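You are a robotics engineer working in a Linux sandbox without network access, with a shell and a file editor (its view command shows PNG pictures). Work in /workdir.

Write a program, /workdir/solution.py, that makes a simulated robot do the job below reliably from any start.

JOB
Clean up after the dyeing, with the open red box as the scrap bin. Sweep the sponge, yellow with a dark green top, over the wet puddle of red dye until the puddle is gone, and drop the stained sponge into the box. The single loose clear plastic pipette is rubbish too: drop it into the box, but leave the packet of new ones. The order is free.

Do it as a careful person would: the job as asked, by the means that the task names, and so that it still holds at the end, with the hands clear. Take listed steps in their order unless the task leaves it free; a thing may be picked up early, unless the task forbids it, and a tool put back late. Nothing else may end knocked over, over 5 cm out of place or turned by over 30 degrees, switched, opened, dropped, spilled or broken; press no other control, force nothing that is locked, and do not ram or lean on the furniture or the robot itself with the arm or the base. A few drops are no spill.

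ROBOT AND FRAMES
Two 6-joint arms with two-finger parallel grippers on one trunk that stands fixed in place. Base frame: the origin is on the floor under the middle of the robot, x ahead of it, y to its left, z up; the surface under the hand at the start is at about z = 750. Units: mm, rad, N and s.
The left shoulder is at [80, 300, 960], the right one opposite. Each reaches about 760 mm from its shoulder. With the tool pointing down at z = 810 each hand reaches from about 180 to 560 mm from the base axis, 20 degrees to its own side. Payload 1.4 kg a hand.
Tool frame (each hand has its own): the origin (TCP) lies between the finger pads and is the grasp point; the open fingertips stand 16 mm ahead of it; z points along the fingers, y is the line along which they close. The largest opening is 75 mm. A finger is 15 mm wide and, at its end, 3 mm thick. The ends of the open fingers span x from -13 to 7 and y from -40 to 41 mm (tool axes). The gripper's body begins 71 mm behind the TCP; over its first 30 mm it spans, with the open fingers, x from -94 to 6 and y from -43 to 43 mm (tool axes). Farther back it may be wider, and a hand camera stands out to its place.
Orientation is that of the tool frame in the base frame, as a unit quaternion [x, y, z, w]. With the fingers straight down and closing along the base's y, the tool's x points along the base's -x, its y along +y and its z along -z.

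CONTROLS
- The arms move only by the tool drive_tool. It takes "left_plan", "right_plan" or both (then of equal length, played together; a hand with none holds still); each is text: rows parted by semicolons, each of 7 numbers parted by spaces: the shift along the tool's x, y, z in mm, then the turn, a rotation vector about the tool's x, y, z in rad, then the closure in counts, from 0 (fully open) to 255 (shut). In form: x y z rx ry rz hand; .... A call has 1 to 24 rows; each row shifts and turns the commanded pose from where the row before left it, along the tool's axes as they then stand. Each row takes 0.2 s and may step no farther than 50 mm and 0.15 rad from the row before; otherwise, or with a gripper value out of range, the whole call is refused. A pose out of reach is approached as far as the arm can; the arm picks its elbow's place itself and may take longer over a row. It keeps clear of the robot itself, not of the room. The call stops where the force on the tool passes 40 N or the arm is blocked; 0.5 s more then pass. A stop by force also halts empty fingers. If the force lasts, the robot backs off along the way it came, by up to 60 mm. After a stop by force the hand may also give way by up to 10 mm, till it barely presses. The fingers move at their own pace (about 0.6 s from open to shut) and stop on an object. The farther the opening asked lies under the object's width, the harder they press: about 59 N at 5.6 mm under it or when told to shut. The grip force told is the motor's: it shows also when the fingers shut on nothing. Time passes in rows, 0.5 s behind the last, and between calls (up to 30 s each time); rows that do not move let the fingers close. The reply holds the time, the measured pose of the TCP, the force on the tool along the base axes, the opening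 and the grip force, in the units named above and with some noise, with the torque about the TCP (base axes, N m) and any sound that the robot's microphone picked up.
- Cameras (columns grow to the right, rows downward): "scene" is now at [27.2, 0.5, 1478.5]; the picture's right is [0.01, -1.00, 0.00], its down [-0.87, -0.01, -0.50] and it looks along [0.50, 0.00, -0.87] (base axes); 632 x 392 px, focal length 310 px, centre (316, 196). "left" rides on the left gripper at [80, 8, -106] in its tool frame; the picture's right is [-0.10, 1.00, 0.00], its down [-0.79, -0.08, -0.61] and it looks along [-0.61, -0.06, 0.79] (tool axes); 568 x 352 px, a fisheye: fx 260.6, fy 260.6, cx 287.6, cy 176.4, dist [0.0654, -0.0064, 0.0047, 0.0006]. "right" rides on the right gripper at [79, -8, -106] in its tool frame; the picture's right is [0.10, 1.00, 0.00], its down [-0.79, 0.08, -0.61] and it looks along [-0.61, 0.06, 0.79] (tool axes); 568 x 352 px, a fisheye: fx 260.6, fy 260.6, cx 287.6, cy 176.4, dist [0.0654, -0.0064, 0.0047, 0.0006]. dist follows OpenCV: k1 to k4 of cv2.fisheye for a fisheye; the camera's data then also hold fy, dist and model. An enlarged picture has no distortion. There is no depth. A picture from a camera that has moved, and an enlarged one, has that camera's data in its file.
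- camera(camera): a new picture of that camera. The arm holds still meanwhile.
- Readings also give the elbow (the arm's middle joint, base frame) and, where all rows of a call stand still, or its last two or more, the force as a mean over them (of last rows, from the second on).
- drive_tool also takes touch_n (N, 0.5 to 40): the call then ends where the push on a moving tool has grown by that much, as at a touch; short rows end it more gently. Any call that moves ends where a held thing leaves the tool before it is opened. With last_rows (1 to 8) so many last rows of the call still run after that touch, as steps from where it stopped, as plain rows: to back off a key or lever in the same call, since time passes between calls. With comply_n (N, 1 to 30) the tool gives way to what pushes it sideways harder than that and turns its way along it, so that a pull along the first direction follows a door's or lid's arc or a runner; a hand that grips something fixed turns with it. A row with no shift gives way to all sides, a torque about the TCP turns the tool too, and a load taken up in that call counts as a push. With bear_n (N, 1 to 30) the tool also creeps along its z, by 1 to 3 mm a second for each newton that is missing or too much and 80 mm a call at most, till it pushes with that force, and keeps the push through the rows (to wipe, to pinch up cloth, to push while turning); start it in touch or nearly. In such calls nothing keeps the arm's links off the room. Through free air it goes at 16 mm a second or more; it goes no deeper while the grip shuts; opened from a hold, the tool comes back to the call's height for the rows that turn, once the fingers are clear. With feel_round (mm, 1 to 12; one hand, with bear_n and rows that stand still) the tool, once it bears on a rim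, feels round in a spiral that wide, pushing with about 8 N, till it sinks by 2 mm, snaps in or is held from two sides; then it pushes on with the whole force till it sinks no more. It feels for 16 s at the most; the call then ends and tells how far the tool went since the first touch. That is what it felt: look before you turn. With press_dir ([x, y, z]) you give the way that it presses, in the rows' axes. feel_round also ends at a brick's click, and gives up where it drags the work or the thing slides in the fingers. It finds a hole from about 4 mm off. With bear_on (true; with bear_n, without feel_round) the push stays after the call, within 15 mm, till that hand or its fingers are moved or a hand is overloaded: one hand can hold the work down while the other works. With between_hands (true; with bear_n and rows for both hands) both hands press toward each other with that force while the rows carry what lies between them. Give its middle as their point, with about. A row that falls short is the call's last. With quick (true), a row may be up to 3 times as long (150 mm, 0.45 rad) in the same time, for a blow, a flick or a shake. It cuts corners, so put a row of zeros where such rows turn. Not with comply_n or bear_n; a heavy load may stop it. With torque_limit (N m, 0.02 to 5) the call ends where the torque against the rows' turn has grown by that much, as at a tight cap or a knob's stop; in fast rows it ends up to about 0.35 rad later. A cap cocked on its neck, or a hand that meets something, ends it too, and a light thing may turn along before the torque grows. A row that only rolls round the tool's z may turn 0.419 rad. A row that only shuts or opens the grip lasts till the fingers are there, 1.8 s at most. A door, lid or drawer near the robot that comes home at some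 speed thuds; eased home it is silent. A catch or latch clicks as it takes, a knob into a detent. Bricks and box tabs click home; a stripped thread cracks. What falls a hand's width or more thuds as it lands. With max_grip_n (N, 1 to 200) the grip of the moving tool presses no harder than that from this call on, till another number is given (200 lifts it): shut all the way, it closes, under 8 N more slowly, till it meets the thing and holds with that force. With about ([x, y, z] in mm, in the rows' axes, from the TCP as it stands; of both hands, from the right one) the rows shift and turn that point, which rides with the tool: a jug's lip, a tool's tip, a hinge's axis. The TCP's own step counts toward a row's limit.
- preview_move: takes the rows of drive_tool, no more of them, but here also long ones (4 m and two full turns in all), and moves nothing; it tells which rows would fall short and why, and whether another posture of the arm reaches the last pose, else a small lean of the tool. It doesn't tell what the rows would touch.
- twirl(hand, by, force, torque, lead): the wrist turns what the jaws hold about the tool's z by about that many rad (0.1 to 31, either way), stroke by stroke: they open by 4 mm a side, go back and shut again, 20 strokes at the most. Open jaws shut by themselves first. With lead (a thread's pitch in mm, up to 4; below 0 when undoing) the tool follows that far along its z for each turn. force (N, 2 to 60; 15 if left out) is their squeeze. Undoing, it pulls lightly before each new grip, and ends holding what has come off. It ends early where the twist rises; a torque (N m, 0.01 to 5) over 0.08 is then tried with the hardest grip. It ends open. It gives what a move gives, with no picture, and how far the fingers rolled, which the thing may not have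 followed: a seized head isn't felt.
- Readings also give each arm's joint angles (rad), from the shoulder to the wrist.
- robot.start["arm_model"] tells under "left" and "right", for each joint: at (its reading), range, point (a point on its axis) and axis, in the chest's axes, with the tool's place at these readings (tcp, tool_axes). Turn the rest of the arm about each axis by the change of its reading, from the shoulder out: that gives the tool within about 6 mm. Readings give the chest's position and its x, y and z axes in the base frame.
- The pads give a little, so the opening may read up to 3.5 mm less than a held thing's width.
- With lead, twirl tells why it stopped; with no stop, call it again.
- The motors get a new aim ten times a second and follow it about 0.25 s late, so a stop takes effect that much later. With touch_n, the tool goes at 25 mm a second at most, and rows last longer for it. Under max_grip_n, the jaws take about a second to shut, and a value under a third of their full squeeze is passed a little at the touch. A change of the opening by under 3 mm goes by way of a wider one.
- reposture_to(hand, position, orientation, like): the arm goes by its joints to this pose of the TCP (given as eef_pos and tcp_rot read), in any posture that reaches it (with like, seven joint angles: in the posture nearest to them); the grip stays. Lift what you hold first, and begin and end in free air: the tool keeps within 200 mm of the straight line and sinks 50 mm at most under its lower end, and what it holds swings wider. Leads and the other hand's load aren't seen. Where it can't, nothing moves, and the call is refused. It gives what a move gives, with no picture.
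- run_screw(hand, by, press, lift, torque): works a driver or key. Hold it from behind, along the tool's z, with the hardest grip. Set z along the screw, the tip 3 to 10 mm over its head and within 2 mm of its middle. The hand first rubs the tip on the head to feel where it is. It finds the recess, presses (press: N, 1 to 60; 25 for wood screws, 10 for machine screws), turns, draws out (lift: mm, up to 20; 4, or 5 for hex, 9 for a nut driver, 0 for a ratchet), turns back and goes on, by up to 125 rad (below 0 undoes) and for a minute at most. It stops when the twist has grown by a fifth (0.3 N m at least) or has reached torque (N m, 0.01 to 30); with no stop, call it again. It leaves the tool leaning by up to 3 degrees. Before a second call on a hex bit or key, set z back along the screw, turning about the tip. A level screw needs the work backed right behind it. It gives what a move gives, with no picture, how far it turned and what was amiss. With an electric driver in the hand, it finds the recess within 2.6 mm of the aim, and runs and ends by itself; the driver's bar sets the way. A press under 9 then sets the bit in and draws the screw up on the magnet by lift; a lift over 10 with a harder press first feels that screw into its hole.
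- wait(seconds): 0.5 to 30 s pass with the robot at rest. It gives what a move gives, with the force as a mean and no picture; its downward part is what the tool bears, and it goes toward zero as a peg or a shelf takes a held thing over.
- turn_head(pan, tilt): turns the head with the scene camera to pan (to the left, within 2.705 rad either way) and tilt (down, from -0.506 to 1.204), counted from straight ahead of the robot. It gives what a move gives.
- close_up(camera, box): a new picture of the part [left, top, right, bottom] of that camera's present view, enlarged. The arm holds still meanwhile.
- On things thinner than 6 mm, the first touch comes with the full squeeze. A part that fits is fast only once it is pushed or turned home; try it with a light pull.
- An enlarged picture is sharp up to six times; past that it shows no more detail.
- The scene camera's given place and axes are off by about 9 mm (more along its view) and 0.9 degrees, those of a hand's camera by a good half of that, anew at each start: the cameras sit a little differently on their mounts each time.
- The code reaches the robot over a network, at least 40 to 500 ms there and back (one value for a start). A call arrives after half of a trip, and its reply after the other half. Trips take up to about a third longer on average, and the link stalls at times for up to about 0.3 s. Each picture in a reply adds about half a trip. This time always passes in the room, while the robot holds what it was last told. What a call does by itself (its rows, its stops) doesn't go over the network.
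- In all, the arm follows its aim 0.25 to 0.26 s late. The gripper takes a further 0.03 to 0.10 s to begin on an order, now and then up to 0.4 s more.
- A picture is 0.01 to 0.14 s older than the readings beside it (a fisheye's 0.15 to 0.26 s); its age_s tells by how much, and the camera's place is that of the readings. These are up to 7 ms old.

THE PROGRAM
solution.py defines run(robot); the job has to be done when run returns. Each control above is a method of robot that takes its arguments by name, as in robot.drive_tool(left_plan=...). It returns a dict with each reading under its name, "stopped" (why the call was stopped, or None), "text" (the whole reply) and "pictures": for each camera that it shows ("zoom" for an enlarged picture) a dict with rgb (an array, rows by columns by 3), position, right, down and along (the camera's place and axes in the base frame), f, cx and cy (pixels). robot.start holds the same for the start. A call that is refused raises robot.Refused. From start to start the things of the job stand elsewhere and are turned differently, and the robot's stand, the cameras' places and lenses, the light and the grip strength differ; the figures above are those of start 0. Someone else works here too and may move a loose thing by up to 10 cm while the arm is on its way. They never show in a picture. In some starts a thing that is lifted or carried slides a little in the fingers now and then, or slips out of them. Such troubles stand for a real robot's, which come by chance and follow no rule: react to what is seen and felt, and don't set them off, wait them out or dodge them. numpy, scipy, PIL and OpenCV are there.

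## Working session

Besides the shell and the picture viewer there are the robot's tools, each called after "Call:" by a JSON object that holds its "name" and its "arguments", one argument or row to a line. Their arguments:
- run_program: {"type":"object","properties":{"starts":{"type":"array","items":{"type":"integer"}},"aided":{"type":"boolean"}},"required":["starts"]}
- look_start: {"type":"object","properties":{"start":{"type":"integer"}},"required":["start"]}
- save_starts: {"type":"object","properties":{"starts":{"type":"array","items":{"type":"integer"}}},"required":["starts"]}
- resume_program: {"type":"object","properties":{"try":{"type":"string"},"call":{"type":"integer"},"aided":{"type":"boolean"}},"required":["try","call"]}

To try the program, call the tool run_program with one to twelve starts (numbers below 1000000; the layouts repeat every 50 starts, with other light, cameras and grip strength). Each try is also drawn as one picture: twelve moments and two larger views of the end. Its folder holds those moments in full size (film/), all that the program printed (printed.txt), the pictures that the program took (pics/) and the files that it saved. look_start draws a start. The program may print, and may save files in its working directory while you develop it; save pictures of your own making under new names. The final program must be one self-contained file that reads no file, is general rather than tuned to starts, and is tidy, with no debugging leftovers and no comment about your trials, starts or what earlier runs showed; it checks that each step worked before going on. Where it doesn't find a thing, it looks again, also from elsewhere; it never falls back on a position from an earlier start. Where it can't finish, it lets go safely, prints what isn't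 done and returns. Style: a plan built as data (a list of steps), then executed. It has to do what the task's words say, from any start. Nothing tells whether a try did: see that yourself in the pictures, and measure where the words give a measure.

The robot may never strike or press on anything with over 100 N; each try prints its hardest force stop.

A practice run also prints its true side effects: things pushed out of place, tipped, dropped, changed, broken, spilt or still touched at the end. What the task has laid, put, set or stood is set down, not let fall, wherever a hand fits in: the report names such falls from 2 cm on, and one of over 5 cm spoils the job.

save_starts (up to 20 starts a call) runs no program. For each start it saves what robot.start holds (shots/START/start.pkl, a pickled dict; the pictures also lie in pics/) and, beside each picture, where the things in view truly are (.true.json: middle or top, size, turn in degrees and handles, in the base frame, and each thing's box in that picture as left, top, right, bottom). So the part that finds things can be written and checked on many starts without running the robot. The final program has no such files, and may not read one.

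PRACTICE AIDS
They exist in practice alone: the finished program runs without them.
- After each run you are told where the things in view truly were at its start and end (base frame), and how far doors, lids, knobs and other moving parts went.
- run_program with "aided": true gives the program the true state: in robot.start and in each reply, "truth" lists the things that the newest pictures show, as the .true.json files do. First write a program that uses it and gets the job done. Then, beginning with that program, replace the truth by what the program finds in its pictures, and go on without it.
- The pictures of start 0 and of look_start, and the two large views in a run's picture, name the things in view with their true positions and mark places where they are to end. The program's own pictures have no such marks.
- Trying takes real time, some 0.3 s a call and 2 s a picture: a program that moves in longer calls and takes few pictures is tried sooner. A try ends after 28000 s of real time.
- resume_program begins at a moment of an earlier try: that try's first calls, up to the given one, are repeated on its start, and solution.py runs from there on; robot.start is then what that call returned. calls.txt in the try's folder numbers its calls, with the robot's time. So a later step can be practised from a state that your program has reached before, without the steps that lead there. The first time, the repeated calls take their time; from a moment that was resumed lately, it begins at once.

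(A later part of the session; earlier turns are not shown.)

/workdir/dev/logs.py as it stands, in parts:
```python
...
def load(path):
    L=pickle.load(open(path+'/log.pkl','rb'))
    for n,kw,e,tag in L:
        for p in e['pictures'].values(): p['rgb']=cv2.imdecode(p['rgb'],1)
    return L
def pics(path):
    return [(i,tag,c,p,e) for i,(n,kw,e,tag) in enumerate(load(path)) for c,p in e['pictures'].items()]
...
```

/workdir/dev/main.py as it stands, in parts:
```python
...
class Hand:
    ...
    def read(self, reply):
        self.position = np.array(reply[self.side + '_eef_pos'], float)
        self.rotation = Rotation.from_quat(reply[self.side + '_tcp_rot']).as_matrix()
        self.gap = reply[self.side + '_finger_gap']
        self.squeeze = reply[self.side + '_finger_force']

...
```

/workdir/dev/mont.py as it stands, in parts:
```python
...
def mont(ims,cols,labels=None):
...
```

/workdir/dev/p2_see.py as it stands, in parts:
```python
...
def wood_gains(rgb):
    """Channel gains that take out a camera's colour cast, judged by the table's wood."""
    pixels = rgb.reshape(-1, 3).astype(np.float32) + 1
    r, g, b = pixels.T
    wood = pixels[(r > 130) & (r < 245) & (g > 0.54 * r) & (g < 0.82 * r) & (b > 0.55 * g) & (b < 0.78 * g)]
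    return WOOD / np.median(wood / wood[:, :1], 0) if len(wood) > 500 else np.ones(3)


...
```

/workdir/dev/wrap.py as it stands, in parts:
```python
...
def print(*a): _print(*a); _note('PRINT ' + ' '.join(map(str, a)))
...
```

```bash
cd /workdir && cat dev/p4_job.py
```

```text
# ---------------------------------------------------------------- choosing poses

PIPETTE_OPENING = 30.0                       # the fingers' opening around the pipette's bulb
GRIP = 18.0
STROKE, LANE = 48.0, 12.0                    # half a wiping stroke, and how far the strokes lie apart

Choice = namedtuple('Choice', 'position rotation pitch', defaults=(0.0,))
# What a hand holds: its kind, its outline in tool axes, and the pose at which it was picked up.
Load = namedtuple('Load', 'kind points grasp')
# How a thing is let go: the fingers' opening, the margin wanted inside the box, and what makes a good fall.
Kind = namedtuple('Kind', 'name opening margin fall_cost')


def lacking(value, wanted):
    return np.maximum(wanted - value, 0)


def plan_grasp(hand, spot, yaws, opening, box, best_pitch, keep=None):
    """The best pose with the fingertips at spot and the hand facing along one of these yaws."""
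    yaw, pitch, roll = grid(yaws, np.radians(np.arange(0, 39, 3)), np.radians(span(30, 3))).T
    rotations = tool_rotation(yaw, pitch, roll)
    positions = spot - rotations @ TIP
    slack = np.minimum(*(hand.arm.slack(positions + UP * lift, rotations) for lift in (0, 60)))
    clearance = box_clearance(box, placed(hand_shape(opening), positions, rotations))
    cost = (20 * abs(pitch - best_pitch) + 100 * abs(roll) + 6 * abs(wrapped(yaw - hand.arm.bearing(spot)))
            + 0.6 * lacking(slack, 25) + lacking(clearance, 30))
    if keep is not None:
        cost += 40 * Rotation.from_matrix(keep.T @ rotations).magnitude()
    cost[(slack < 4) | (clearance < 6)] = np.inf
    best = np.argmin(cost)
    return Choice(positions[best], rotations[best], pitch[best]) if np.isfinite(cost[best]) else None


def sponge_grasp(hand, sponge, box, keep=None):
    spot = np.r_[sponge.place[:2], TABLE + sponge.size[2] - 19]
    return plan_grasp(hand, spot, [sponge.yaw, sponge.yaw + np.pi], WIDE_OPEN, box, 0.35, keep)


def bulb_of(pipette):
    return pipette.place + BULB * heading(pipette.yaw)


def pipette_grasp(hand, pipette, box, keep=None):
    spot = np.r_[bulb_of(pipette)[:2], TABLE + 1]
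    return plan_grasp(hand, spot, [pipette.yaw, pipette.yaw + np.pi], PIPETTE_OPENING, box, 0.1, keep)


def pipette_fall_cost(points):
    """For pipettes in the box's axes: best is one that goes in bulb first and has a diagonal to topple along."""
    line = points[:, -1] - points[:, 0]
    toward = line[:, :2] / np.linalg.norm(line[:, :2], axis=1, keepdims=True)
    run = ((BOX_HALF - np.sign(toward) * points[:, 0, :2]) / np.maximum(abs(toward), 1e-6)).min(1)
    return 0.5 * (lacking(run, 140) + lacking(line[:, 2], 100) + lacking(140, line[:, 2]))


def sponge_fall_cost(points):
    """For sponges in the box's axes: best is one that lies level."""
    return 0.2 * np.ptp(points[..., 2], axis=1)


PIPETTE = Kind('pipette', 40.0, 28.0, pipette_fall_cost)
SPONGE = Kind('sponge', 72.0, 17.0, sponge_fall_cost)


def pipette_load(pipette, grasp):
    line = pipette.place + np.outer(np.linspace(-PIPETTE_HALF, PIPETTE_HALF, 5), heading(pipette.yaw))
    return Load(PIPETTE, (line - grasp.position) @ grasp.rotation, grasp)


def sponge_load(sponge, grasp):
    corners = grid(*[[-half, half] for half in sponge.size / 2]) @ turned(sponge.yaw).T + sponge.place
    return Load(SPONGE, (corners - grasp.position) @ grasp.rotation, grasp)


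def plan_drop(hand, load, box, least_margin):
    """The best pose from which to let the load fall into the box, or None.

    The load's lower end is at the rim or under it, and at least least_margin inside the walls.
    Higher parts may be nearer to the walls, since they follow it in.
    """
    angles = np.radians(grid(-np.arange(0, 81, 5), span(36, 9), span(63, 9)))
    rotations = turned(hand.arm.bearing(box.place)) @ Rotation.from_euler('YXZ', angles).as_matrix() @ FINGERS_DOWN
    outline = load.points @ np.swapaxes(turned(-box.yaw) @ rotations, 1, 2)
    bottom = outline[..., 2:].min(1, keepdims=True)
    leeway = 0.2 * (outline[..., 2:] - bottom)
    low, high = (outline[..., :2] + leeway).min(1), (outline[..., :2] - leeway).max(1)
    shifts = grid(span(30, 6), span(30, 6), [12, 0, -12, -26, -40])
    margins = (BOX_HALF - 2 - (high - low)[:, None] / 2 - abs(shifts[:, :2])).min(-1)
    turn, shift = np.nonzero(margins >= least_margin)
    origins, rotations = shifts[shift] - np.c_[(low + high) / 2, bottom[:, 0]][turn], rotations[turn]
    positions = origins @ turned(box.yaw).T + np.r_[box.place[:2], RIM]
    slack = np.minimum(*(hand.arm.slack(positions + UP * lift, rotations) for lift in (0, 25 - shifts[shift, 2:])))
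    cost = (load.kind.fall_cost(outline[turn] + origins[:, None]) + 2 * lacking(margins[turn, shift], load.kind.margin)
            + lacking(slack, 22) + 0.25 * shifts[shift, 2] + 15 * abs(rotations[:, 2, 1]) + 10 * rotations[:, 2, 2])
    order = np.flatnonzero(slack > 5)
    order = order[np.argsort(cost[order])]
    shape = hand_shape(load.kind.opening)
    for first in range(0, len(order), 500):
        batch = order[first:first + 500]
        points = placed(shape, positions[batch], rotations[batch])
        beside = (abs((points - box.place) @ turned(box.yaw))[..., :2] > BOX_HALF).any(-1)
        clear = batch[(box_clearance(box, points) > 16) & ~(beside & (points[..., 2] < RIM - 15)).any(1)]
        if len(clear):
            return Choice(positions[clear[0]], rotations[clear[0]])
    return None


def plan_wipe(hand, spot, box):
    """The pose with the sponge flat over this spot from which strokes to both sides are free."""
    turn, ahead, aside = grid(np.radians(span(100, 10)), span(16, 8), span(24, 12)).T
    yaws = hand.arm.bearing(spot) + turn
    rotations = tool_rotation(yaws, hand.load.grasp.pitch)
    outline = hand.load.points @ np.swapaxes(rotations, 1, 2)
    middles = spot - np.c_[outline.mean(1)[:, :2], outline.min(1)[:, 2]]
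    middles += ahead[:, None] * heading(yaws) + aside[:, None] * rotations[..., 1]
    slack, clearance = [], []
    for along, across in grid([-LANE, LANE], [-STROKE, 0, STROKE]):
        ends = middles + along * heading(yaws) + across * rotations[..., 1]
        slack.append(hand.arm.slack(ends, rotations))
        clearance.append(box_clearance(box, placed(hand.shape(), ends, rotations)))
    slack, clearance = np.min(slack, 0), np.min(clearance, 0)
    cost = 10 * abs(turn) + abs(ahead) + 0.7 * abs(aside) + 0.6 * lacking(slack, 30) + 2 * lacking(clearance, 30)
    best = np.argmin(np.where(slack > -10, cost, np.inf))
    if slack[best] <= -10:
        raise Trouble('the puddle is out of reach')
    return Choice(middles[best], rotations[best])


def plan_set_down(giver, taker, picture, box):
    """Where giver can lay the pipette on bare wood so that taker can bring it to the box."""
    area, step = (250, 680, -300, 150), 2.0
    view, _ = top_view(picture, area, TABLE, step)
    bare = cv2.morphologyEx((colours(view)['wood'] > 0.5).astype(np.uint8), cv2.MORPH_CLOSE, np.ones((2, 2)))
    room = cv2.distanceTransform(np.pad(bare, 1), cv2.DIST_L2, 3)[1:-1, 1:-1] * step

    def room_at(points):
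        return sample(room, ((points[..., :2] - [area[0], area[2]]) / step)[..., ::-1] + 0.5)

    axis = giver.load.points[-1] - giver.load.points[0]
    x, y, yaw = grid(np.arange(300, 620, 15), np.arange(-240, 120, 15), np.radians(span(105, 15))).T
    bulbs = np.c_[x, y, np.full(len(x), TABLE + PIPETTE_RADIUS)]
    lines = bulbs[:, None] + (np.linspace(-PIPETTE_HALF, PIPETTE_HALF, 12) - BULB)[:, None] * heading(yaw)[:, None]
    free = np.minimum(room_at(lines).min(1), room_at(bulbs[:, None])[:, 0] - 14)
    rotations = tool_rotation(yaw + np.pi * (axis[0] > 0), giver.load.grasp.pitch)
    positions = np.c_[x, y, np.full(len(x), TABLE + 1)] - rotations @ TIP
    theirs = tool_rotation(yaw, 0.15)
    slack = np.minimum(giver.arm.slack(positions + 40 * UP, rotations), taker.arm.slack(positions + 40 * UP, theirs))
    cost = 2 * lacking(free, 40) + lacking(slack, 30) + 8 * abs(yaw)
    hopeful = np.flatnonzero((free > 15) & (slack > 6))
    hopeful = hopeful[np.argsort(cost[hopeful])[:300]]
    for facing in (rotations, theirs):
        points = placed(hand_shape(PIPETTE_OPENING), positions[hopeful], facing[hopeful])
        clearance = box_clearance(box, points)
        cost[hopeful] += np.where(clearance > 15, lacking(clearance, 35), np.inf)
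    if not len(hopeful) or not np.isfinite(cost[hopeful].min()):
        return None
    best = hopeful[np.argmin(cost[hopeful])]
    return Choice(positions[best], rotations[best])


# ---------------------------------------------------------------- the job

class Job:
    """The hands, the head camera, what is known of the table, and the steps that clean it."""

    HEAD_POSES = [(0.0, 0.95), (-0.3, 0.85), (0.3, 1.05)]
    BIN_AREA = (270.0, 900.0, -380.0, 130.0)
    PIPETTE_AREAS = [(300.0, 760.0, 0.0, 460.0), (270.0, 730.0, -340.0, 160.0), (500.0, 900.0, -380.0, 220.0)]

    def __init__(self, robot):
        self.robot = robot
        self.left, self.right = self.hands = Hand(robot, 'left'), Hand(robot, 'right')
        self.gains = wood_gains(robot.start['pictures']['scene']['rgb'])
        self.head, self.frame = None, None
        self.offset = np.zeros(3)            # from where the head camera sees things to where the hands find them
        self.box = self.puddle = None
        self.sponge_used = False

    # looking

    def turn_head(self, head):
        if head != self.head:
            self.robot.turn_head(pan=head[0], tilt=head[1])
            self.head, self.frame = head, take_picture(self.robot, 'scene', self.gains)

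    def view(self, area, height=0.0):
        """An enlarged head picture of this part of the table."""
        corners = grid(area[:2], area[2:], [TABLE, TABLE + height])
        picture = take_close_up(self.robot, 'scene', self.gains, self.frame, corners)
        return dict(picture, position=picture['position'] + self.offset)

    def clear_view(self):
        for hand in self.hands:
            hand.park()

    def search(self, name, find):
        """Look for something with the hands out of the way, if need be from several head poses."""
        self.clear_view()
        for head in self.HEAD_POSES:
            self.turn_head(head)
            found = find()
            if found:
                return found
        raise Trouble('the %s is not to be seen' % name)

    def learn_offset(self, seen, found):
        """Trim the head camera by where a hand found a thing; a large difference is a moved thing."""
        shift = (found.place - seen.place) * [1, 1, 0]
        if np.linalg.norm(self.offset + shift) < 34 and abs(wrapped(found.yaw - seen.yaw, np.pi)) < 0.2:
            self.offset = self.offset + shift
            self.box = self.box._replace(place=self.box.place + shift)

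    def locate_box(self):
        self.box = self.search('box', lambda: find_box(self.view(self.BIN_AREA, BOX_HEIGHT)))

    def box_is_in_place(self):
        """Look at the box again past the arms."""
        seen = find_box(self.view(around(self.box.place, 190), BOX_HEIGHT))
        return bool(seen and np.linalg.norm(seen.place - self.box.place) < 10
                    and abs(wrapped(seen.yaw - self.box.yaw, np.pi / 2)) < 0.15)

    def loose_sponge(self):
        for area in (self.BIN_AREA, WORK_AREA):
            picture = self.view(area)
            sponge = find_sponge(picture, WORK_AREA)
            if sponge and not behind_box(picture, self.box, sponge.place[None, None]).all():
                return sponge
        return None

    def loose_pipette(self):
        for area in self.PIPETTE_AREAS:
            rough = find_pipette(self.view(area), area, 0.55, [box_corners(self.box)])
            if rough:
                near = around(rough.place, 105)
                pipette = find_pipette(self.view(near), near, 0.66, [box_corners(self.box)])
                if pipette:
                    return pipette
        return None

    # handling

    def holder(self, kind):
        return next((hand for hand in self.hands if hand.holds() and hand.load.kind is kind), None)

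    def lift(self, hand, load, gaps):
        """Shut the fingers on a thing and raise it."""
        opening = hand.opening
        hand.fingers(0.0, max_grip_n=GRIP)
        if not gaps[0] < hand.gap < gaps[1]:
            gap = hand.gap
            hand.fingers(opening)
            raise Trouble('the fingers shut to %.0f mm, not on the %s' % (gap, load.kind.name))
        hand.load = load
        hand.rise()
        if not hand.holds():
            raise Trouble('the %s did not come up with the hand' % load.kind.name)

    def pick_sponge(self):
        hand = self.right
        self.locate_box()
        seen = sponge = self.search('sponge', self.loose_sponge)
        hand.fingers(WIDE_OPEN)
        grasp = None
        for _ in range(5):
            aim, grasp = sponge, sponge_grasp(hand, sponge, self.box, grasp and grasp.rotation)
            if not grasp:
                raise Trouble('the sponge is out of reach')
            hover = grasp.position + 42 * UP
            if np.linalg.norm(hover - hand.position) > 45:
                hand.travel(hover, grasp.rotation)
            hand.move(hover, grasp.rotation, tolerance=3)
            sponge = find_sponge(hand.look(), around(aim.place, 130))
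            if not sponge:
                raise Trouble('the sponge is not where it was')
            if np.linalg.norm(sponge.place - aim.place) < 5 and abs(wrapped(sponge.yaw - aim.yaw, np.pi)) < 0.12:
                break
        else:
            raise Trouble('the hand does not come to rest over the sponge')
        hand.move(grasp.position + sponge.place - aim.place, grasp.rotation, tolerance=3, stride=10)
        self.lift(hand, sponge_load(aim, grasp), (10, 68))
        self.learn_offset(seen, sponge)
        return hand

    def hand_for(self, pipette):
        """The right hand, which is nearer the box, if it gets at the pipette with ease; else any that does."""
        for hand, most_pitch in ((self.right, 0.3), (self.left, 0.3), (self.right, 1), (self.left, 1)):
            grasp = pipette_grasp(hand, pipette, self.box)
            if grasp and grasp.pitch < most_pitch:
                return hand
        raise Trouble('the pipette is out of reach')

    def pick_pipette(self):
        """Pinch the bulb between the fingertips, looking again at each height on the way down."""
        self.locate_box()
        seen = pipette = self.search('pipette', self.loose_pipette)
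        hand, grasp, high = self.hand_for(pipette), None, True
        for _ in range(8):
            aim, grasp = pipette, pipette_grasp(hand, pipette, self.box, grasp and grasp.rotation)
            if not grasp:
                raise Trouble('the pipette is out of reach')
            hover = grasp.position + (80 if high else 22) * UP
            if high:
                hand.travel(hover, grasp.rotation)
            hand.fingers(WIDE_OPEN if high else PIPETTE_OPENING)
            hand.move(hover, grasp.rotation, tolerance=2.5, stride=15)
            pipette = find_pipette(hand.look(), around(aim.place, 190), 0.62,
                                   [box_corners(self.box), *hand.finger_outlines()])
            if not pipette:
                raise Trouble('the pipette is not where it was')
            miss = abs((bulb_of(pipette) - hand.tip()) @ turned(aim.yaw))
            askew = abs(wrapped(pipette.yaw - aim.yaw))
            if not high and miss[0] < 6 and miss[1] < 3.5 and askew < 0.1:
                break
            high = miss[:2].max() > 30 or askew > 0.3
        else:
            raise Trouble('the hand does not come to rest over the pipette')
        hand.move(hand.position - 14 * UP, grasp.rotation, tolerance=15, stride=6)
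        hand.touch_down(2)
        self.lift(hand, pipette_load(aim, grasp), (7, 15))
        self.learn_offset(seen, pipette)
        return hand

    def set_down(self, hand, place):
        hand.travel(place.position, place.rotation)
        hand.move(place.position + 25 * UP, place.rotation, tolerance=4)
        hand.move(place.position + 8 * UP, place.rotation, tolerance=15, stride=6)
        hand.touch_down(2)
        hand.let_go()

    def hand_over(self, hand):
        """Lay the pipette where the other hand can take it."""
        self.locate_box()
        other = self.right if hand is self.left else self.left
        place = plan_set_down(hand, other, self.view(self.BIN_AREA), self.box)
        if not place:
            raise Trouble('there is no room to hand the pipette over')
        self.set_down(hand, place)

    def drop_in_box(self, hand, margins):
        """Lower the load into the box and let go. False if this hand cannot get it there."""
        name = hand.load.kind.name
        for _ in range(4):
            drop = next(filter(None, (plan_drop(hand, hand.load, self.box, margin) for margin in margins)), None)
            if not drop:
                return False
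            hand.travel(drop.position, drop.rotation)
            hand.move(*hand.raised(drop.position, drop.rotation), tolerance=5)
            if self.box_is_in_place():
                break
            before = self.box
            self.locate_box()
            if np.linalg.norm(self.box.place - before.place) < 4:
                hand.travel(drop.position, drop.rotation)
                hand.move(*hand.raised(drop.position, drop.rotation), tolerance=5)
                break
        else:
            raise Trouble('the box does not stay put')
        hand.move(drop.position, drop.rotation, tolerance=5, stride=10)
        if not hand.holds():
            raise Trouble('the %s slipped out on the way to the box' % name)
        hand.let_go()
        return True

    def rub(self, hand, spot):
        """Sweep the sponge to and fro over this spot, bearing lightly on the table."""
        flat = plan_wipe(hand, spot, self.box)
        hand.travel(flat.position, flat.rotation)
        hand.move(flat.position + 15 * UP, flat.rotation, tolerance=4)
        hand.touch_down(3)
        self.sponge_used = True
        across = flat.rotation[:, 1]
        along = np.cross(across, UP)
        for lane in (0, LANE, -LANE, 0):
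            here = np.r_[flat.position[:2], hand.position[2]]
            ends = [here + lane * along + side * STROKE * across for side in (1, -1, 1, -1, 0)]
            hand.follow([(end, hand.rotation) for end in ends], stride=20, **hand.bearing_down(4))
            if not hand.holds():
                raise Trouble('the sponge slipped out while wiping')
        hand.move(flat.position + 50 * UP, flat.rotation, tolerance=10)

    # steps

    def get_ready(self):
        """Move the hands out of the view, and find out how their cameras sit."""
        self.turn_head(self.HEAD_POSES[0])
        for hand in self.hands:
            pictures = [balanced(self.robot.start['pictures'][hand.side], hand.gains)]
            hand.park()
            for turn in (0.4, -0.8, 0.0):
                if hand.camera_shift is None:
                    pictures.append(hand.look())
                    hand.camera_shift = camera_shift(pictures, hand.position, hand.rotation, hand.gap)
                if hand.camera_shift is None:
                    hand.move(hand.position, turned(turn) @ hand.rotation)
        self.locate_box()

    def bin_pipette(self):
        """Bring the pipette to the box, by way of the table if the hand that has it cannot reach."""
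        for _ in range(2):
            hand = self.holder(PIPETTE) or self.pick_pipette()
            if self.drop_in_box(hand, (22,) if hand is self.left else (22, 14, 8)):
                break
            self.hand_over(hand)
        else:
            raise Trouble('neither hand gets the pipette to the box')
        self.locate_box()
        if self.loose_pipette():
            raise Trouble('the pipette lies outside the box')

    def wipe_puddle(self):
        """Wipe until the wood looks clean and a further round changes nothing."""
        if not self.puddle:
            self.puddle = self.search('puddle', lambda: find_puddle(self.view(self.BIN_AREA), self.box))
            self.puddle = self.puddle._replace(place=self.puddle.place - self.offset)
        hand = self.holder(SPONGE) or self.pick_sponge()
        puddle = self.puddle._replace(place=self.puddle.place + self.offset)
        aim, before = puddle.place, None
        for _ in range(6):
            if not self.box_is_in_place():
                self.locate_box()
            self.rub(hand, aim)
            stain = self.search('wiped spot', lambda: find_stain(self.view(around(puddle.place, 100)), puddle, self.box))
            if before and stain.strength < 0.06 and (before.map - stain.map).max() < 0.012:
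                return
            aim, before = (puddle.place + stain.place) / 2, stain
        raise Trouble('some dye is left on the table')

    def bin_sponge(self):
        if not self.sponge_used:
            raise Trouble('the sponge has not been used')
        if not self.drop_in_box(self.holder(SPONGE) or self.pick_sponge(), (12, 6, 0)):
            raise Trouble('the box is out of reach')
        self.clear_view()
        if self.loose_sponge():
            raise Trouble('the sponge lies outside the box')

    def stand_clear(self):
        """Put back whatever is still held, and move the hands away."""
        for hand in self.hands:
            if hand.holds():
                self.set_down(hand, hand.load.grasp)
        self.clear_view()


Step = namedtuple('Step', 'goal action tries')

PLAN = [
    Step('find the box', Job.get_ready, 2),
    Step('drop the pipette into the box', Job.bin_pipette, 5),
    Step('move the hands clear', Job.stand_clear, 2),
    Step('wipe up the puddle', Job.wipe_puddle, 5),
    Step('drop the sponge into the box', Job.bin_sponge, 5),
    Step('move the hands clear', Job.stand_clear, 2),
]


def carry_out(job, step):
    for _ in range(step.tries):
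        try:
            step.action(job)
            return True
        except (Trouble, job.robot.Refused) as trouble:
            print('%s: %s' % (step.goal, trouble))
    return False


def run(robot):
    job = Job(robot)
    for step in PLAN:
        print('%s: %s' % (step.goal, 'done' if carry_out(job, step) else 'NOT DONE'))
```

```bash
cd /workdir && cat dev/wrap.py dev/logs.py dev/mont.py dev/t_see.py dev/build.sh; ls runs; cat runs/009_start9/trace.txt | cut -c1-200 | tail -70
```

```text
# ---- development wrapper ----
import pickle as _pk, sys as _sys, time as _time
_TRACE = []; _last = None
def _who():
    f, names = _sys._getframe(2), []
    while f:
        if isinstance(f.f_locals.get('self'), Job) and not f.f_code.co_name.startswith('<'): names.append(f.f_code.co_name)
        f = f.f_back
    return '/'.join(names[::-1][1:] or names)
class _Spy:
    def __init__(s, robot):
        s._r = robot; s.start = robot.start; s.Refused = robot.Refused; s.log = []; s.t = 0
        s._add('start', {}, robot.start, '')
    def _add(s, n, kw, r, tag):
        e = {k: v for k, v in r.items() if k != 'pictures'}
        e['pictures'] = {c: {k: (v if k != 'rgb' else cv2.imencode('.png', np.ascontiguousarray(v))[1]) for k, v in p.items()} for c, p in r.get('pictures', {}).items()}
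        s.log.append((n, kw, e, tag)); s.t = r.get('time', s.t)
        if r.get('stopped'): _note('STOP ' + r['stopped'])
    def __getattr__(s, n):
        f = getattr(s._r, n)
        def g(**kw):
            r = f(**kw); s._add(n, kw, r, _who()); return r
        return g
def _fmt(v):
    if isinstance(v, Thing): return '%s yaw %.0f s %.3f %s' % (v.place.round(1), np.degrees(v.yaw), v.score, np.round(v.size, 1) if v.size is not None else '')
    if isinstance(v, Stain):
        global _last
        d = (_last - v.map).max() if _last is not None and _last.shape == v.map.shape else -1; _last = v.map
        return '%s strength %.3f mean %.3f change %.3f' % (v.place.round(0), v.strength, v.map.mean(), d)
    if isinstance(v, Choice): return '%s z%s x%s' % (v.position.round(0), v.rotation[:, 2].round(2), v.rotation[:, 0].round(2))
    return str(np.round(v, 1)) if isinstance(v, np.ndarray) else str(v)
def _note(t): _TRACE.append('%d t%.0f %s' % (len(_spy.log) - 1, _spy.t, t))
_lg = Hand.let_go
def _let_go(h):
    _note('LET GO %s at %s gap %.1f planned pts %s' % (h.load.kind.name, h.position.round(0), h.gap, placed(h.load.points, h.position, h.rotation).mean(0).round(0)))
    if 'truth' in _spy.start:
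        r = _spy.camera(camera=h.side); r2 = _spy.camera(camera='scene')
        T = {t['name']: t for t in r['truth'] + r2['truth']}
        _note('   truth ' + ' '.join('%s %s' % (n, T[n]['centre']) for n in (h.load.kind.name, 'gift box') if n in T))
    _lg(h)
Hand.let_go = _let_go
def _traced(name, f):
    def g(*a, **k):
        v = f(*a, **k); _note('%s %s' % (name, _fmt(v))); return v
    return g
for _n in [n for n in list(globals()) if n.startswith(('find_', 'plan_')) or n == 'camera_shift']: globals()[_n] = _traced(_n, globals()[_n])
_print = print
def print(*a): _print(*a); _note('PRINT ' + ' '.join(map(str, a)))
_run = run
def run(robot):
    global _spy
    _spy = _Spy(robot)
    try: _run(_spy)
    finally:
        _pk.dump(_spy.log, open('log.pkl', 'wb')); open('trace.txt', 'w').write('\n'.join(_TRACE) + '\n')
import pickle,cv2,glob,numpy as np
from mont import mont
def load(path):
    L=pickle.load(open(path+'/log.pkl','rb'))
    for n,kw,e,tag in L:
        for p in e['pictures'].values(): p['rgb']=cv2.imdecode(p['rgb'],1)
    return L
def pics(path):
    return [(i,tag,c,p,e) for i,(n,kw,e,tag) in enumerate(load(path)) for c,p in e['pictures'].items()]
def show(path,out,sel=None,cols=3,scale=1.0):
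    P=[x for x in pics(path) if (sel is None and x[0]>0) or (sel is not None and sel(x))]
    M=mont([cv2.resize(x[3]['rgb'][...,::-1],None,fx=scale,fy=scale,interpolation=cv2.INTER_AREA) for x in P],cols,['%d %s'%(x[0],x[1]) for x in P]); cv2.imwrite(out,M)
import sys,cv2,numpy as np
def mont(ims,cols,labels=None):
    h=max(i.shape[0] for i in ims); w=max(i.shape[1] for i in ims)
    rows=(len(ims)+cols-1)//cols
    M=np.zeros((rows*h,cols*w,3),np.uint8)
    for k,i in enumerate(ims):
        if i.ndim==2: i=np.dstack([i]*3)
        r,c=divmod(k,cols); M[r*h:r*h+i.shape[0],c*w:c*w+i.shape[1]]=i
        if labels: cv2.putText(M,str(labels[k]),(c*w+4,r*h+18),0,0.6,(0,255,255),2)
    return M
if __name__=='__main__':
    out=sys.argv[1]; cols=int(sys.argv[2]); fs=sys.argv[3:]
    cv2.imwrite(out,mont([cv2.imread(f) for f in fs],cols,[f.split('/')[-3]+'/'+f.split('/')[-1][:-4] if f.count('/')>=2 else f for f in fs]))
import pickle,json,time,sys
exec(open('p1_geo.py').read()+open('p2_see.py').read())
from logs import pics
def bal(pic,g=None):
    g=wood_gains(pic['rgb']) if g is None else g
    return dict(pic,rgb=(pic['rgb']*g).astype(np.float32))
if __name__=='__main__':
  S=[];C=[]
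  for s in range(36):
    d=pickle.load(open(f'../shots/{s}/start.pkl','rb')); pic=bal(d['pictures']['scene'])
    T={t['name']:t for t in json.load(open(f'../shots/{s}/pics/000_scene.true.json'))['things']}
    b=find_box(pic); sp=find_sponge(pic,WORK_AREA); p=find_puddle(pic,b)
    S.append([b.score,sp.score,*((b.place-T['gift box']['centre'])-(sp.place-T['sponge']['centre']))[:2],np.degrees(wrapped(b.yaw-np.radians(T['gift box']['yaw']),np.pi/2)),p.size if p else -1,sp.size[2]])
    for side in ('left','right'):
        c=camera_shift([bal(d['pictures'][side])],np.array(d[side+'_eef_pos']),Rotation.from_quat(d[side+'_tcp_rot']).as_matrix(),75.2)
        if c is None: print('noshift',s,side)
        else: C.append(c)
  S=np.array(S); print(S.min(0).round(2),S.max(0).round(2),S.std(0).round(2),sep='\n'); print(np.mean(C,0),np.std(C,0))
  for r in ['005_start%d'%s for s in (2,9,12,13,20,22)]+['004_start0']:
    P=pics('../runs/'+r); G={x[2]:wood_gains(x[3]['rgb']) for x in P[:3]}
    for x in P[3:]:
        if x[2]!='zoom' or x[0]>24: continue
        T={t['name']:t for t in x[4]['truth']}; cam='left' if x[1].startswith('pip') else 'scene'
        t=time.time(); p=find_pipette(bal(x[3],G[cam]),(330,780,-200,420) if cam=='scene' else around([490,260],120))
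        if p: print(r,x[1],(p.place-T['pipette']['centre']).round(1),round(np.degrees(p.yaw),1),p.size.round(1),'%.1fs'%(time.time()-t))
        else: print(r,x[1],None)
cd /workdir/dev
cat p1_geo.py p2_see.py p3_arm.py p4_job.py > main.py
if [ "$1" = final ]; then cp main.py ../solution.py; else cat main.py wrap.py > ../solution.py; fi
003_start0
004_start0
005_start12
005_start13
005_start2
005_start20
005_start22
005_start9
006_start0
007_start0
008_start0
008_start9
009_start1
009_start12
009_start33
009_start9
8 t8 find_box [ 761.2 -118.3  798.5] yaw 56 s 0.849 
9 t8 find_pipette [606.3 220.8 756.3] yaw 34 s 0.881 
10 t8 find_pipette [606.4 221.  756.3] yaw 34 s 0.926 
10 t8 plan_grasp None
10 t8 plan_grasp [553. 185. 766.] z[ 0.21  0.14 -0.97] x[-0.8  -0.54 -0.26]
10 t8 plan_grasp [553. 185. 766.] z[ 0.21  0.14 -0.97] x[-0.8  -0.54 -0.26]
17 t21 find_pipette [600.2 210.  756.3] yaw 32 s 0.840 
17 t21 plan_grasp [546. 176. 766.] z[ 0.22  0.14 -0.97] x[-0.82 -0.51 -0.26]
21 t26 find_pipette [597.7 207.2 756.3] yaw 32 s 0.845 
26 t36 plan_drop None
28 t40 find_box [ 752.4 -132.8  798.5] yaw 55 s 0.848 
29 t40 plan_set_down [459. -28. 766.] z[ 0.25 -0.07 -0.97] x[-0.93  0.25 -0.26]
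36 t56 LET GO pipette at [462. -30. 771.] gap 11.7 planned pts [524. -47. 762.]
38 t56    truth pipette [520.0, -37.0, 757.0] gift box [749.0, -130.0, 798.0]
44 t68 find_box [ 752.5 -132.8  798.5] yaw 55 s 0.848 
45 t68 find_pipette None
46 t68 find_pipette [524.5 -41.7 756.3] yaw 346 s 0.885 
47 t68 find_pipette [524.6 -41.4 756.3] yaw 346 s 0.921 
47 t68 plan_grasp [464. -26. 766.] z[ 0.15 -0.04 -0.99] x[-0.96  0.24 -0.16]
47 t68 plan_grasp [464. -26. 766.] z[ 0.15 -0.04 -0.99] x[-0.96  0.24 -0.16]
50 t79 find_pipette [520.7 -24.5 756.3] yaw 343 s 0.830 
50 t79 plan_grasp [461.  -7. 766.] z[ 0.15 -0.04 -0.99] x[-0.95  0.28 -0.16]
53 t83 find_pipette [517.8 -27.5 756.3] yaw 344 s 0.816 
57 t92 plan_drop [ 708. -131.  866.] z[ 0.82  0.06 -0.57] x[-0.55 -0.15 -0.82]
61 t97 find_box [ 759.8 -118.5  798.5] yaw 56 s 0.786 
63 t102 find_box [ 756.6 -118.2  798.5] yaw 56 s 0.848 
63 t102 plan_drop [ 711. -127.  878.] z[ 0.87  0.06 -0.49] x[-0.48 -0.13 -0.87]
66 t109 find_box [ 760.3 -118.9  798.5] yaw 56 s 0.791 
68 t112 LET GO pipette at [ 710. -127.  874.] gap 11.7 planned pts [ 757. -118.  916.]
70 t112    truth pipette [758.0, -118.0, 894.0] gift box [760.0, -130.0, 798.0]
76 t123 find_box [ 756.7 -118.3  798.5] yaw 56 s 0.851 
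77 t123 find_pipette None
78 t123 find_pipette None
79 t123 find_pipette None
79 t123 PRINT drop the pipette into the box: done
79 t123 PRINT move the hands clear: done
80 t123 find_puddle [ 539.5 -220.5  750. ] yaw 0 s 1110.000 31.8
81 t123 find_box [ 756.6 -118.4  798.5] yaw 56 s 0.850 
82 t123 find_sponge [ 458.4 -107.4  766. ] yaw 159 s 0.879 [90. 60. 32.]
83 t130 plan_grasp [ 451. -105.  777.] z[ 0.33 -0.13 -0.93] x[-0.87  0.34 -0.36]
89 t139 find_sponge None
89 t139 PRINT wipe up the puddle: the sponge is not where it was
92 t145 find_box [ 756.5 -118.4  798.5] yaw 56 s 0.850 
93 t145 find_sponge [ 458.5 -107.6  766. ] yaw 159 s 0.882 [90. 60. 32.]
93 t145 plan_grasp [ 451. -105.  777.] z[ 0.34 -0.13 -0.93] x[-0.87  0.33 -0.36]
97 t153 find_sponge None
97 t153 PRINT wipe up the puddle: the sponge is not where it was
101 t161 find_box [ 756.7 -118.4  798.5] yaw 56 s 0.851 
102 t161 find_sponge [ 458.4 -107.4  766. ] yaw 159 s 0.881 [90. 60. 32.]
102 t161 plan_grasp [ 451. -105.  777.] z[ 0.34 -0.13 -0.93] x[-0.87  0.33 -0.36]
109 t171 find_sponge None
109 t171 PRINT wipe up the puddle: the sponge is not where it was
112 t178 find_box [ 756.5 -118.4  798.5] yaw 56 s 0.851 
113 t178 find_sponge [ 458.4 -107.7  766. ] yaw 159 s 0.882 [90. 60. 32.]
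113 t178 plan_grasp [ 451. -105.  777.] z[ 0.34 -0.13 -0.93] x[-0.87  0.33 -0.36]
119 t188 find_sponge None
119 t188 PRINT wipe up the puddle: the sponge is not where it was
122 t194 find_box [ 756.6 -118.4  798.5] yaw 56 s 0.851 
123 t194 find_sponge [ 458.4 -107.6  766. ] yaw 159 s 0.888 [90. 60. 32.]
123 t194 plan_grasp [ 451. -105.  777.] z[ 0.34 -0.13 -0.93] x[-0.87  0.33 -0.36]
127 t202 find_sponge None
127 t202 PRINT wipe up the puddle: the sponge is not where it was
127 t202 PRINT wipe up the puddle: NOT DONE
127 t202 PRINT drop the sponge into the box: the sponge has not been used
127 t202 PRINT drop the sponge into the box: the sponge has not been used
127 t202 PRINT drop the sponge into the box: the sponge has not been used
127 t202 PRINT drop the sponge into the box: the sponge has not been used
127 t202 PRINT drop the sponge into the box: the sponge has not been used
127 t202 PRINT drop the sponge into the box: NOT DONE
130 t210 PRINT move the hands clear: done
```

```bash
cd /workdir/dev && cat > t1.py <<'E'
from logs import *
import sys
L=load('../runs/009_start9')
for i in range(53,72):
    n,kw,e,tag=L[i]
    T={t['name']:t for t in e.get('truth',[])}
    print(i,n,tag,e.get('time'),e.get('right_eef_pos'),e.get('right_contact_force'),e.get('stopped'),T.get('gift box',{}).get('centre'),T.get('gift box',{}).get('yaw'),T.get('pipette',{}).get('centre'), len(kw.get('right_plan','').split(';')))
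E
python3 t1.py; cat ../runs/009_start9/printed.txt | tail -20; ls ../runs/009_start9
```

```text
53 camera pick_pipette None None None None [749.0, -130.0, 798.0] 144.0 [519.0, -36.0, 757.0] 1
54 drive_tool pick_pipette 85.3 [463.1, -6.5, 776.6] [3.2, 1.9, 1.5] None [749.0, -130.0, 798.0] 144.0 [519.0, -36.0, 757.0] 3
55 drive_tool pick_pipette 87.4 [463.3, -6.0, 769.8] [-0.8, -0.2, 4.2] None [749.0, -130.0, 798.0] 144.0 [519.0, -36.0, 757.0] 7
56 drive_tool pick_pipette/lift 89.7 [466.6, -1.7, 769.6] [-4.7, -2.6, 2.8] None [749.0, -130.0, 798.0] 144.0 [523.0, -24.0, 757.0] 1
57 drive_tool pick_pipette/lift 91.6 [463.0, -3.7, 882.9] [-2.1, -2.9, -0.4] None [749.0, -130.0, 798.0] 144.0 [516.0, -28.0, 866.0] 6
58 drive_tool drop_in_box 92.8 [465.3, -2.6, 885.4] [-9.5, -6.9, -2.9] None [749.0, -130.0, 798.0] 144.0 [518.0, -27.0, 870.0] 1
59 drive_tool drop_in_box 96.0 [704.9, -129.0, 889.9] [-2.7, -0.2, -1.4] None [760.0, -130.0, 798.0] 144.0 [753.0, -117.0, 905.0] 12
60 drive_tool drop_in_box 97.0 [707.6, -131.7, 906.3] [1.6, 0.8, 0.8] None [760.0, -130.0, 798.0] 144.0 [755.0, -120.0, 922.0] 1
61 close_up drop_in_box/box_is_in_place/view None None None None [760.0, -130.0, 798.0] 144.0 [755.0, -120.0, 922.0] 1
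62 drive_tool drop_in_box/locate_box/search/clear_view 102.4 [269.3, -450.6, 924.3] [-0.9, 1.7, -1.1] None [760.0, -130.0, 798.0] 144.0 [312.0, -472.0, 899.0] 19
63 close_up drop_in_box/locate_box/search/view None None None None [760.0, -130.0, 798.0] 144.0 [312.0, -472.0, 899.0] 1
64 drive_tool drop_in_box 108.2 [711.2, -128.8, 926.8] [-13.4, -4.2, -1.4] None [760.0, -130.0, 798.0] 144.0 [758.0, -121.0, 948.0] 20
65 drive_tool drop_in_box 109.1 [710.6, -127.6, 915.7] [-7.2, -2.9, -0.2] None [760.0, -130.0, 798.0] 144.0 [758.0, -120.0, 937.0] 1
66 close_up drop_in_box/box_is_in_place/view None None None None [760.0, -130.0, 798.0] 144.0 [758.0, -120.0, 937.0] 1
67 drive_tool drop_in_box 111.4 [713.3, -125.2, 886.1] [-0.5, -0.2, 2.2] None [760.0, -130.0, 798.0] 144.0 [761.0, -117.0, 907.0] 4
68 drive_tool drop_in_box 112.3 [710.4, -126.6, 874.2] [1.4, 0.5, 2.2] None [760.0, -130.0, 798.0] 144.0 [758.0, -118.0, 895.0] 1
69 camera drop_in_box None None None None [760.0, -130.0, 798.0] 144.0 [758.0, -118.0, 895.0] 1
70 camera drop_in_box None None None None [760.0, -130.0, 798.0] 144.0 [758.0, -118.0, 894.0] 1
71 drive_tool drop_in_box 114.0 [710.6, -126.4, 873.5] [-1.4, -0.2, 1.9] None [760.0, -130.0, 799.0] 144.0 [765.0, -124.0, 761.0] 1
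find the box: done
drop the pipette into the box: done
move the hands clear: done
wipe up the puddle: the sponge is not where it was
wipe up the puddle: the sponge is not where it was
wipe up the puddle: the sponge is not where it was
wipe up the puddle: the sponge is not where it was
wipe up the puddle: the sponge is not where it was
wipe up the puddle: NOT DONE
drop the sponge into the box: the sponge has not been used
drop the sponge into the box: the sponge has not been used
drop the sponge into the box: the sponge has not been used
drop the sponge into the box: the sponge has not been used
drop the sponge into the box: the sponge has not been used
drop the sponge into the box: NOT DONE
move the hands clear: done
calls.txt
film
film.png
log.pkl
pics
printed.txt
solution.py
trace.txt
```

```bash
cd /workdir/dev && cat > t1.py <<'E'
import pickle,json
exec(open('p1_geo.py').read()+open('p2_see.py').read())
from logs import *
ims=[];lab=[]
import glob
for r in sorted(glob.glob('../runs/00[6-9]*')):
    try: P=pics(r)
    except Exception as e: continue
    G={x[2]:wood_gains(x[3]['rgb']) for x in P[:3]}
    for x in P:
        if x[2]=='right' and x[1].endswith('pick_sponge'):
            print(r,x[0],G['right'].round(2),wood_gains(x[3]['rgb']).round(2),np.median(x[3]['rgb'].reshape(-1,3),0))
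            ims.append(cv2.resize(x[3]['rgb'][...,::-1],None,fx=.6,fy=.6,interpolation=cv2.INTER_AREA)); lab.append(r[8:]); break
    if r.endswith('009_start9'):
        ims.append(cv2.resize([x for x in P[:3] if x[2]=='right'][0][3]['rgb'][...,::-1],None,fx=.6,fy=.6,interpolation=cv2.INTER_AREA)); lab.append('start')
cv2.imwrite('../out/m.png',mont(ims,3,lab))
for s in range(36):
    d=pickle.load(open(f'../shots/{s}/start.pkl','rb'))
    print(s,*[(c,wood_gains(d['pictures'][c]['rgb']).round(2).tolist()[1:],int(np.percentile(d['pictures'][c]['rgb'][...,0],70))) for c in ('scene','left','right')])
E
python3 t1.py
```

```text
../runs/007_start0 234 [1.   1.05 1.08] [1.   1.07 1.11] [86. 41. 22.]
../runs/008_start0 54 [1.   1.05 1.08] [1.   1.06 1.1 ] [97. 45. 25.]
../runs/008_start9 156 [1.   1.17 1.07] [1.   1.14 1.07] [167.  63.  30.]
../runs/009_start1 58 [1.   0.98 0.95] [1.   1.08 1.05] [103.  50.  30.]
../runs/009_start12 83 [1.   1.01 1.03] [1.   1.09 1.14] [154.  80.  50.]
../runs/009_start33 49 [1.   0.98 0.96] [1.   1.12 1.18] [78. 44. 30.]
../runs/009_start9 89 [1.   1.17 1.07] [1.   1.17 1.15] [143.  54.  25.]
0 ('scene', [1.06, 1.13], 162) ('left', [1.15, 1.24], 142) ('right', [1.05, 1.08], 179)
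1 ('scene', [1.04, 1.01], 131) ('left', [1.15, 1.2], 168) ('right', [0.98, 0.95], 209)
2 ('scene', [1.01, 1.04], 160) ('left', [1.15, 1.22], 176) ('right', [1.03, 1.09], 202)
3 ('scene', [1.04, 1.07], 141) ('left', [1.07, 1.15], 134) ('right', [1.1, 1.23], 170)
4 ('scene', [1.02, 1.05], 172) ('left', [1.12, 1.25], 179) ('right', [0.93, 0.96], 208)
5 ('scene', [1.07, 1.04], 152) ('left', [1.11, 1.13], 177) ('right', [0.99, 0.96], 208)
6 ('scene', [1.07, 1.12], 162) ('left', [1.1, 1.13], 156) ('right', [1.01, 1.02], 167)
7 ('scene', [1.05, 1.06], 159) ('left', [1.13, 1.16], 159) ('right', [0.95, 0.93], 208)
8 ('scene', [1.04, 1.04], 128) ('left', [1.18, 1.22], 150) ('right', [1.11, 1.14], 175)
9 ('scene', [1.02, 1.05], 151) ('left', [1.14, 1.25], 143) ('right', [1.17, 1.07], 238)
10 ('scene', [1.07, 1.09], 143) ('left', [1.13, 1.16], 152) ('right', [1.09, 1.15], 178)
11 ('scene', [0.99, 1.02], 148) ('left', [1.13, 1.22], 148) ('right', [0.95, 0.98], 214)
12 ('scene', [0.98, 0.94], 162) ('left', [1.14, 1.21], 183) ('right', [1.01, 1.03], 189)
13 ('scene', [1.07, 1.1], 141) ('left', [1.15, 1.19], 142) ('right', [1.12, 1.19], 193)
14 ('scene', [1.08, 1.12], 124) ('left', [1.11, 1.05], 161) ('right', [1.12, 1.17], 199)
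15 ('scene', [1.0, 0.98], 150) ('left', [1.17, 1.2], 151) ('right', [1.0, 1.0], 191)
16 ('scene', [1.03, 1.09], 144) ('left', [1.16, 1.27], 153) ('right', [1.07, 1.16], 206)
17 ('scene', [1.07, 1.14], 141) ('left', [1.09, 1.08], 161) ('right', [1.05, 1.13], 219)
18 ('scene', [0.99, 1.0], 154) ('left', [1.13, 1.2], 160) ('right', [1.0, 1.03], 245)
19 ('scene', [0.99, 0.99], 151) ('left', [1.15, 1.26], 184) ('right', [1.03, 1.08], 205)
20 ('scene', [1.06, 1.09], 156) ('left', [1.09, 1.11], 157) ('right', [1.04, 1.08], 198)
21 ('scene', [1.05, 1.05], 137) ('left', [1.18, 1.23], 190) ('right', [1.13, 1.18], 186)
22 ('scene', [1.05, 1.06], 147) ('left', [1.15, 1.23], 139) ('right', [1.0, 0.97], 159)
23 ('scene', [1.01, 1.04], 154) ('left', [1.16, 1.23], 153) ('right', [1.03, 1.06], 219)
24 ('scene', [1.05, 1.11], 141) ('left', [1.14, 1.19], 146) ('right', [1.01, 1.05], 209)
25 ('scene', [1.06, 1.08], 141) ('left', [1.16, 1.24], 170) ('right', [1.06, 1.13], 188)
26 ('scene', [1.03, 1.03], 159) ('left', [1.16, 1.26], 159) ('right', [1.01, 1.01], 207)
27 ('scene', [1.03, 1.06], 142) ('left', [1.14, 1.15], 165) ('right', [1.01, 1.04], 197)
28 ('scene', [1.0, 1.06], 145) ('left', [1.13, 1.24], 198) ('right', [0.99, 1.04], 173)
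29 ('scene', [1.06, 1.07], 143) ('left', [1.17, 1.21], 141) ('right', [1.04, 1.03], 169)
30 ('scene', [1.04, 1.07], 136) ('left', [1.15, 1.27], 148) ('right', [1.03, 1.07], 192)
31 ('scene', [1.05, 1.03], 154) ('left', [1.17, 1.18], 164) ('right', [1.01, 1.0], 182)
32 ('scene', [1.09, 1.15], 132) ('left', [1.11, 1.07], 152) ('right', [1.09, 1.11], 198)
33 ('scene', [1.01, 0.98], 138) ('left', [1.14, 1.17], 138) ('right', [0.98, 0.96], 197)
34 ('scene', [1.07, 1.06], 196) ('left', [1.13, 1.23], 167) ('right', [0.98, 1.0], 198)
35 ('scene', [1.01, 1.01], 138) ('left', [1.12, 1.19], 162) ('right', [0.99, 1.01], 211)
```

View /workdir/out/m.png

```text
The path /workdir/out/m.png does not exist. Please provide a valid path.
```

```bash
cd /workdir && ls . dev/out 2>/dev/null | head -40; mkdir -p out; cd dev; python3 t1.py >/dev/null; ls -la ../out/m.png
```

```text
.:
dev
pics
runs
shots
solution.py
start0

dev/out:
a.png
b.png
cands.pkl
ds.pkl
p2_old.py
-rw-r--r-- 1 agent agent 883243 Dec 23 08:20 ../out/m.png
```

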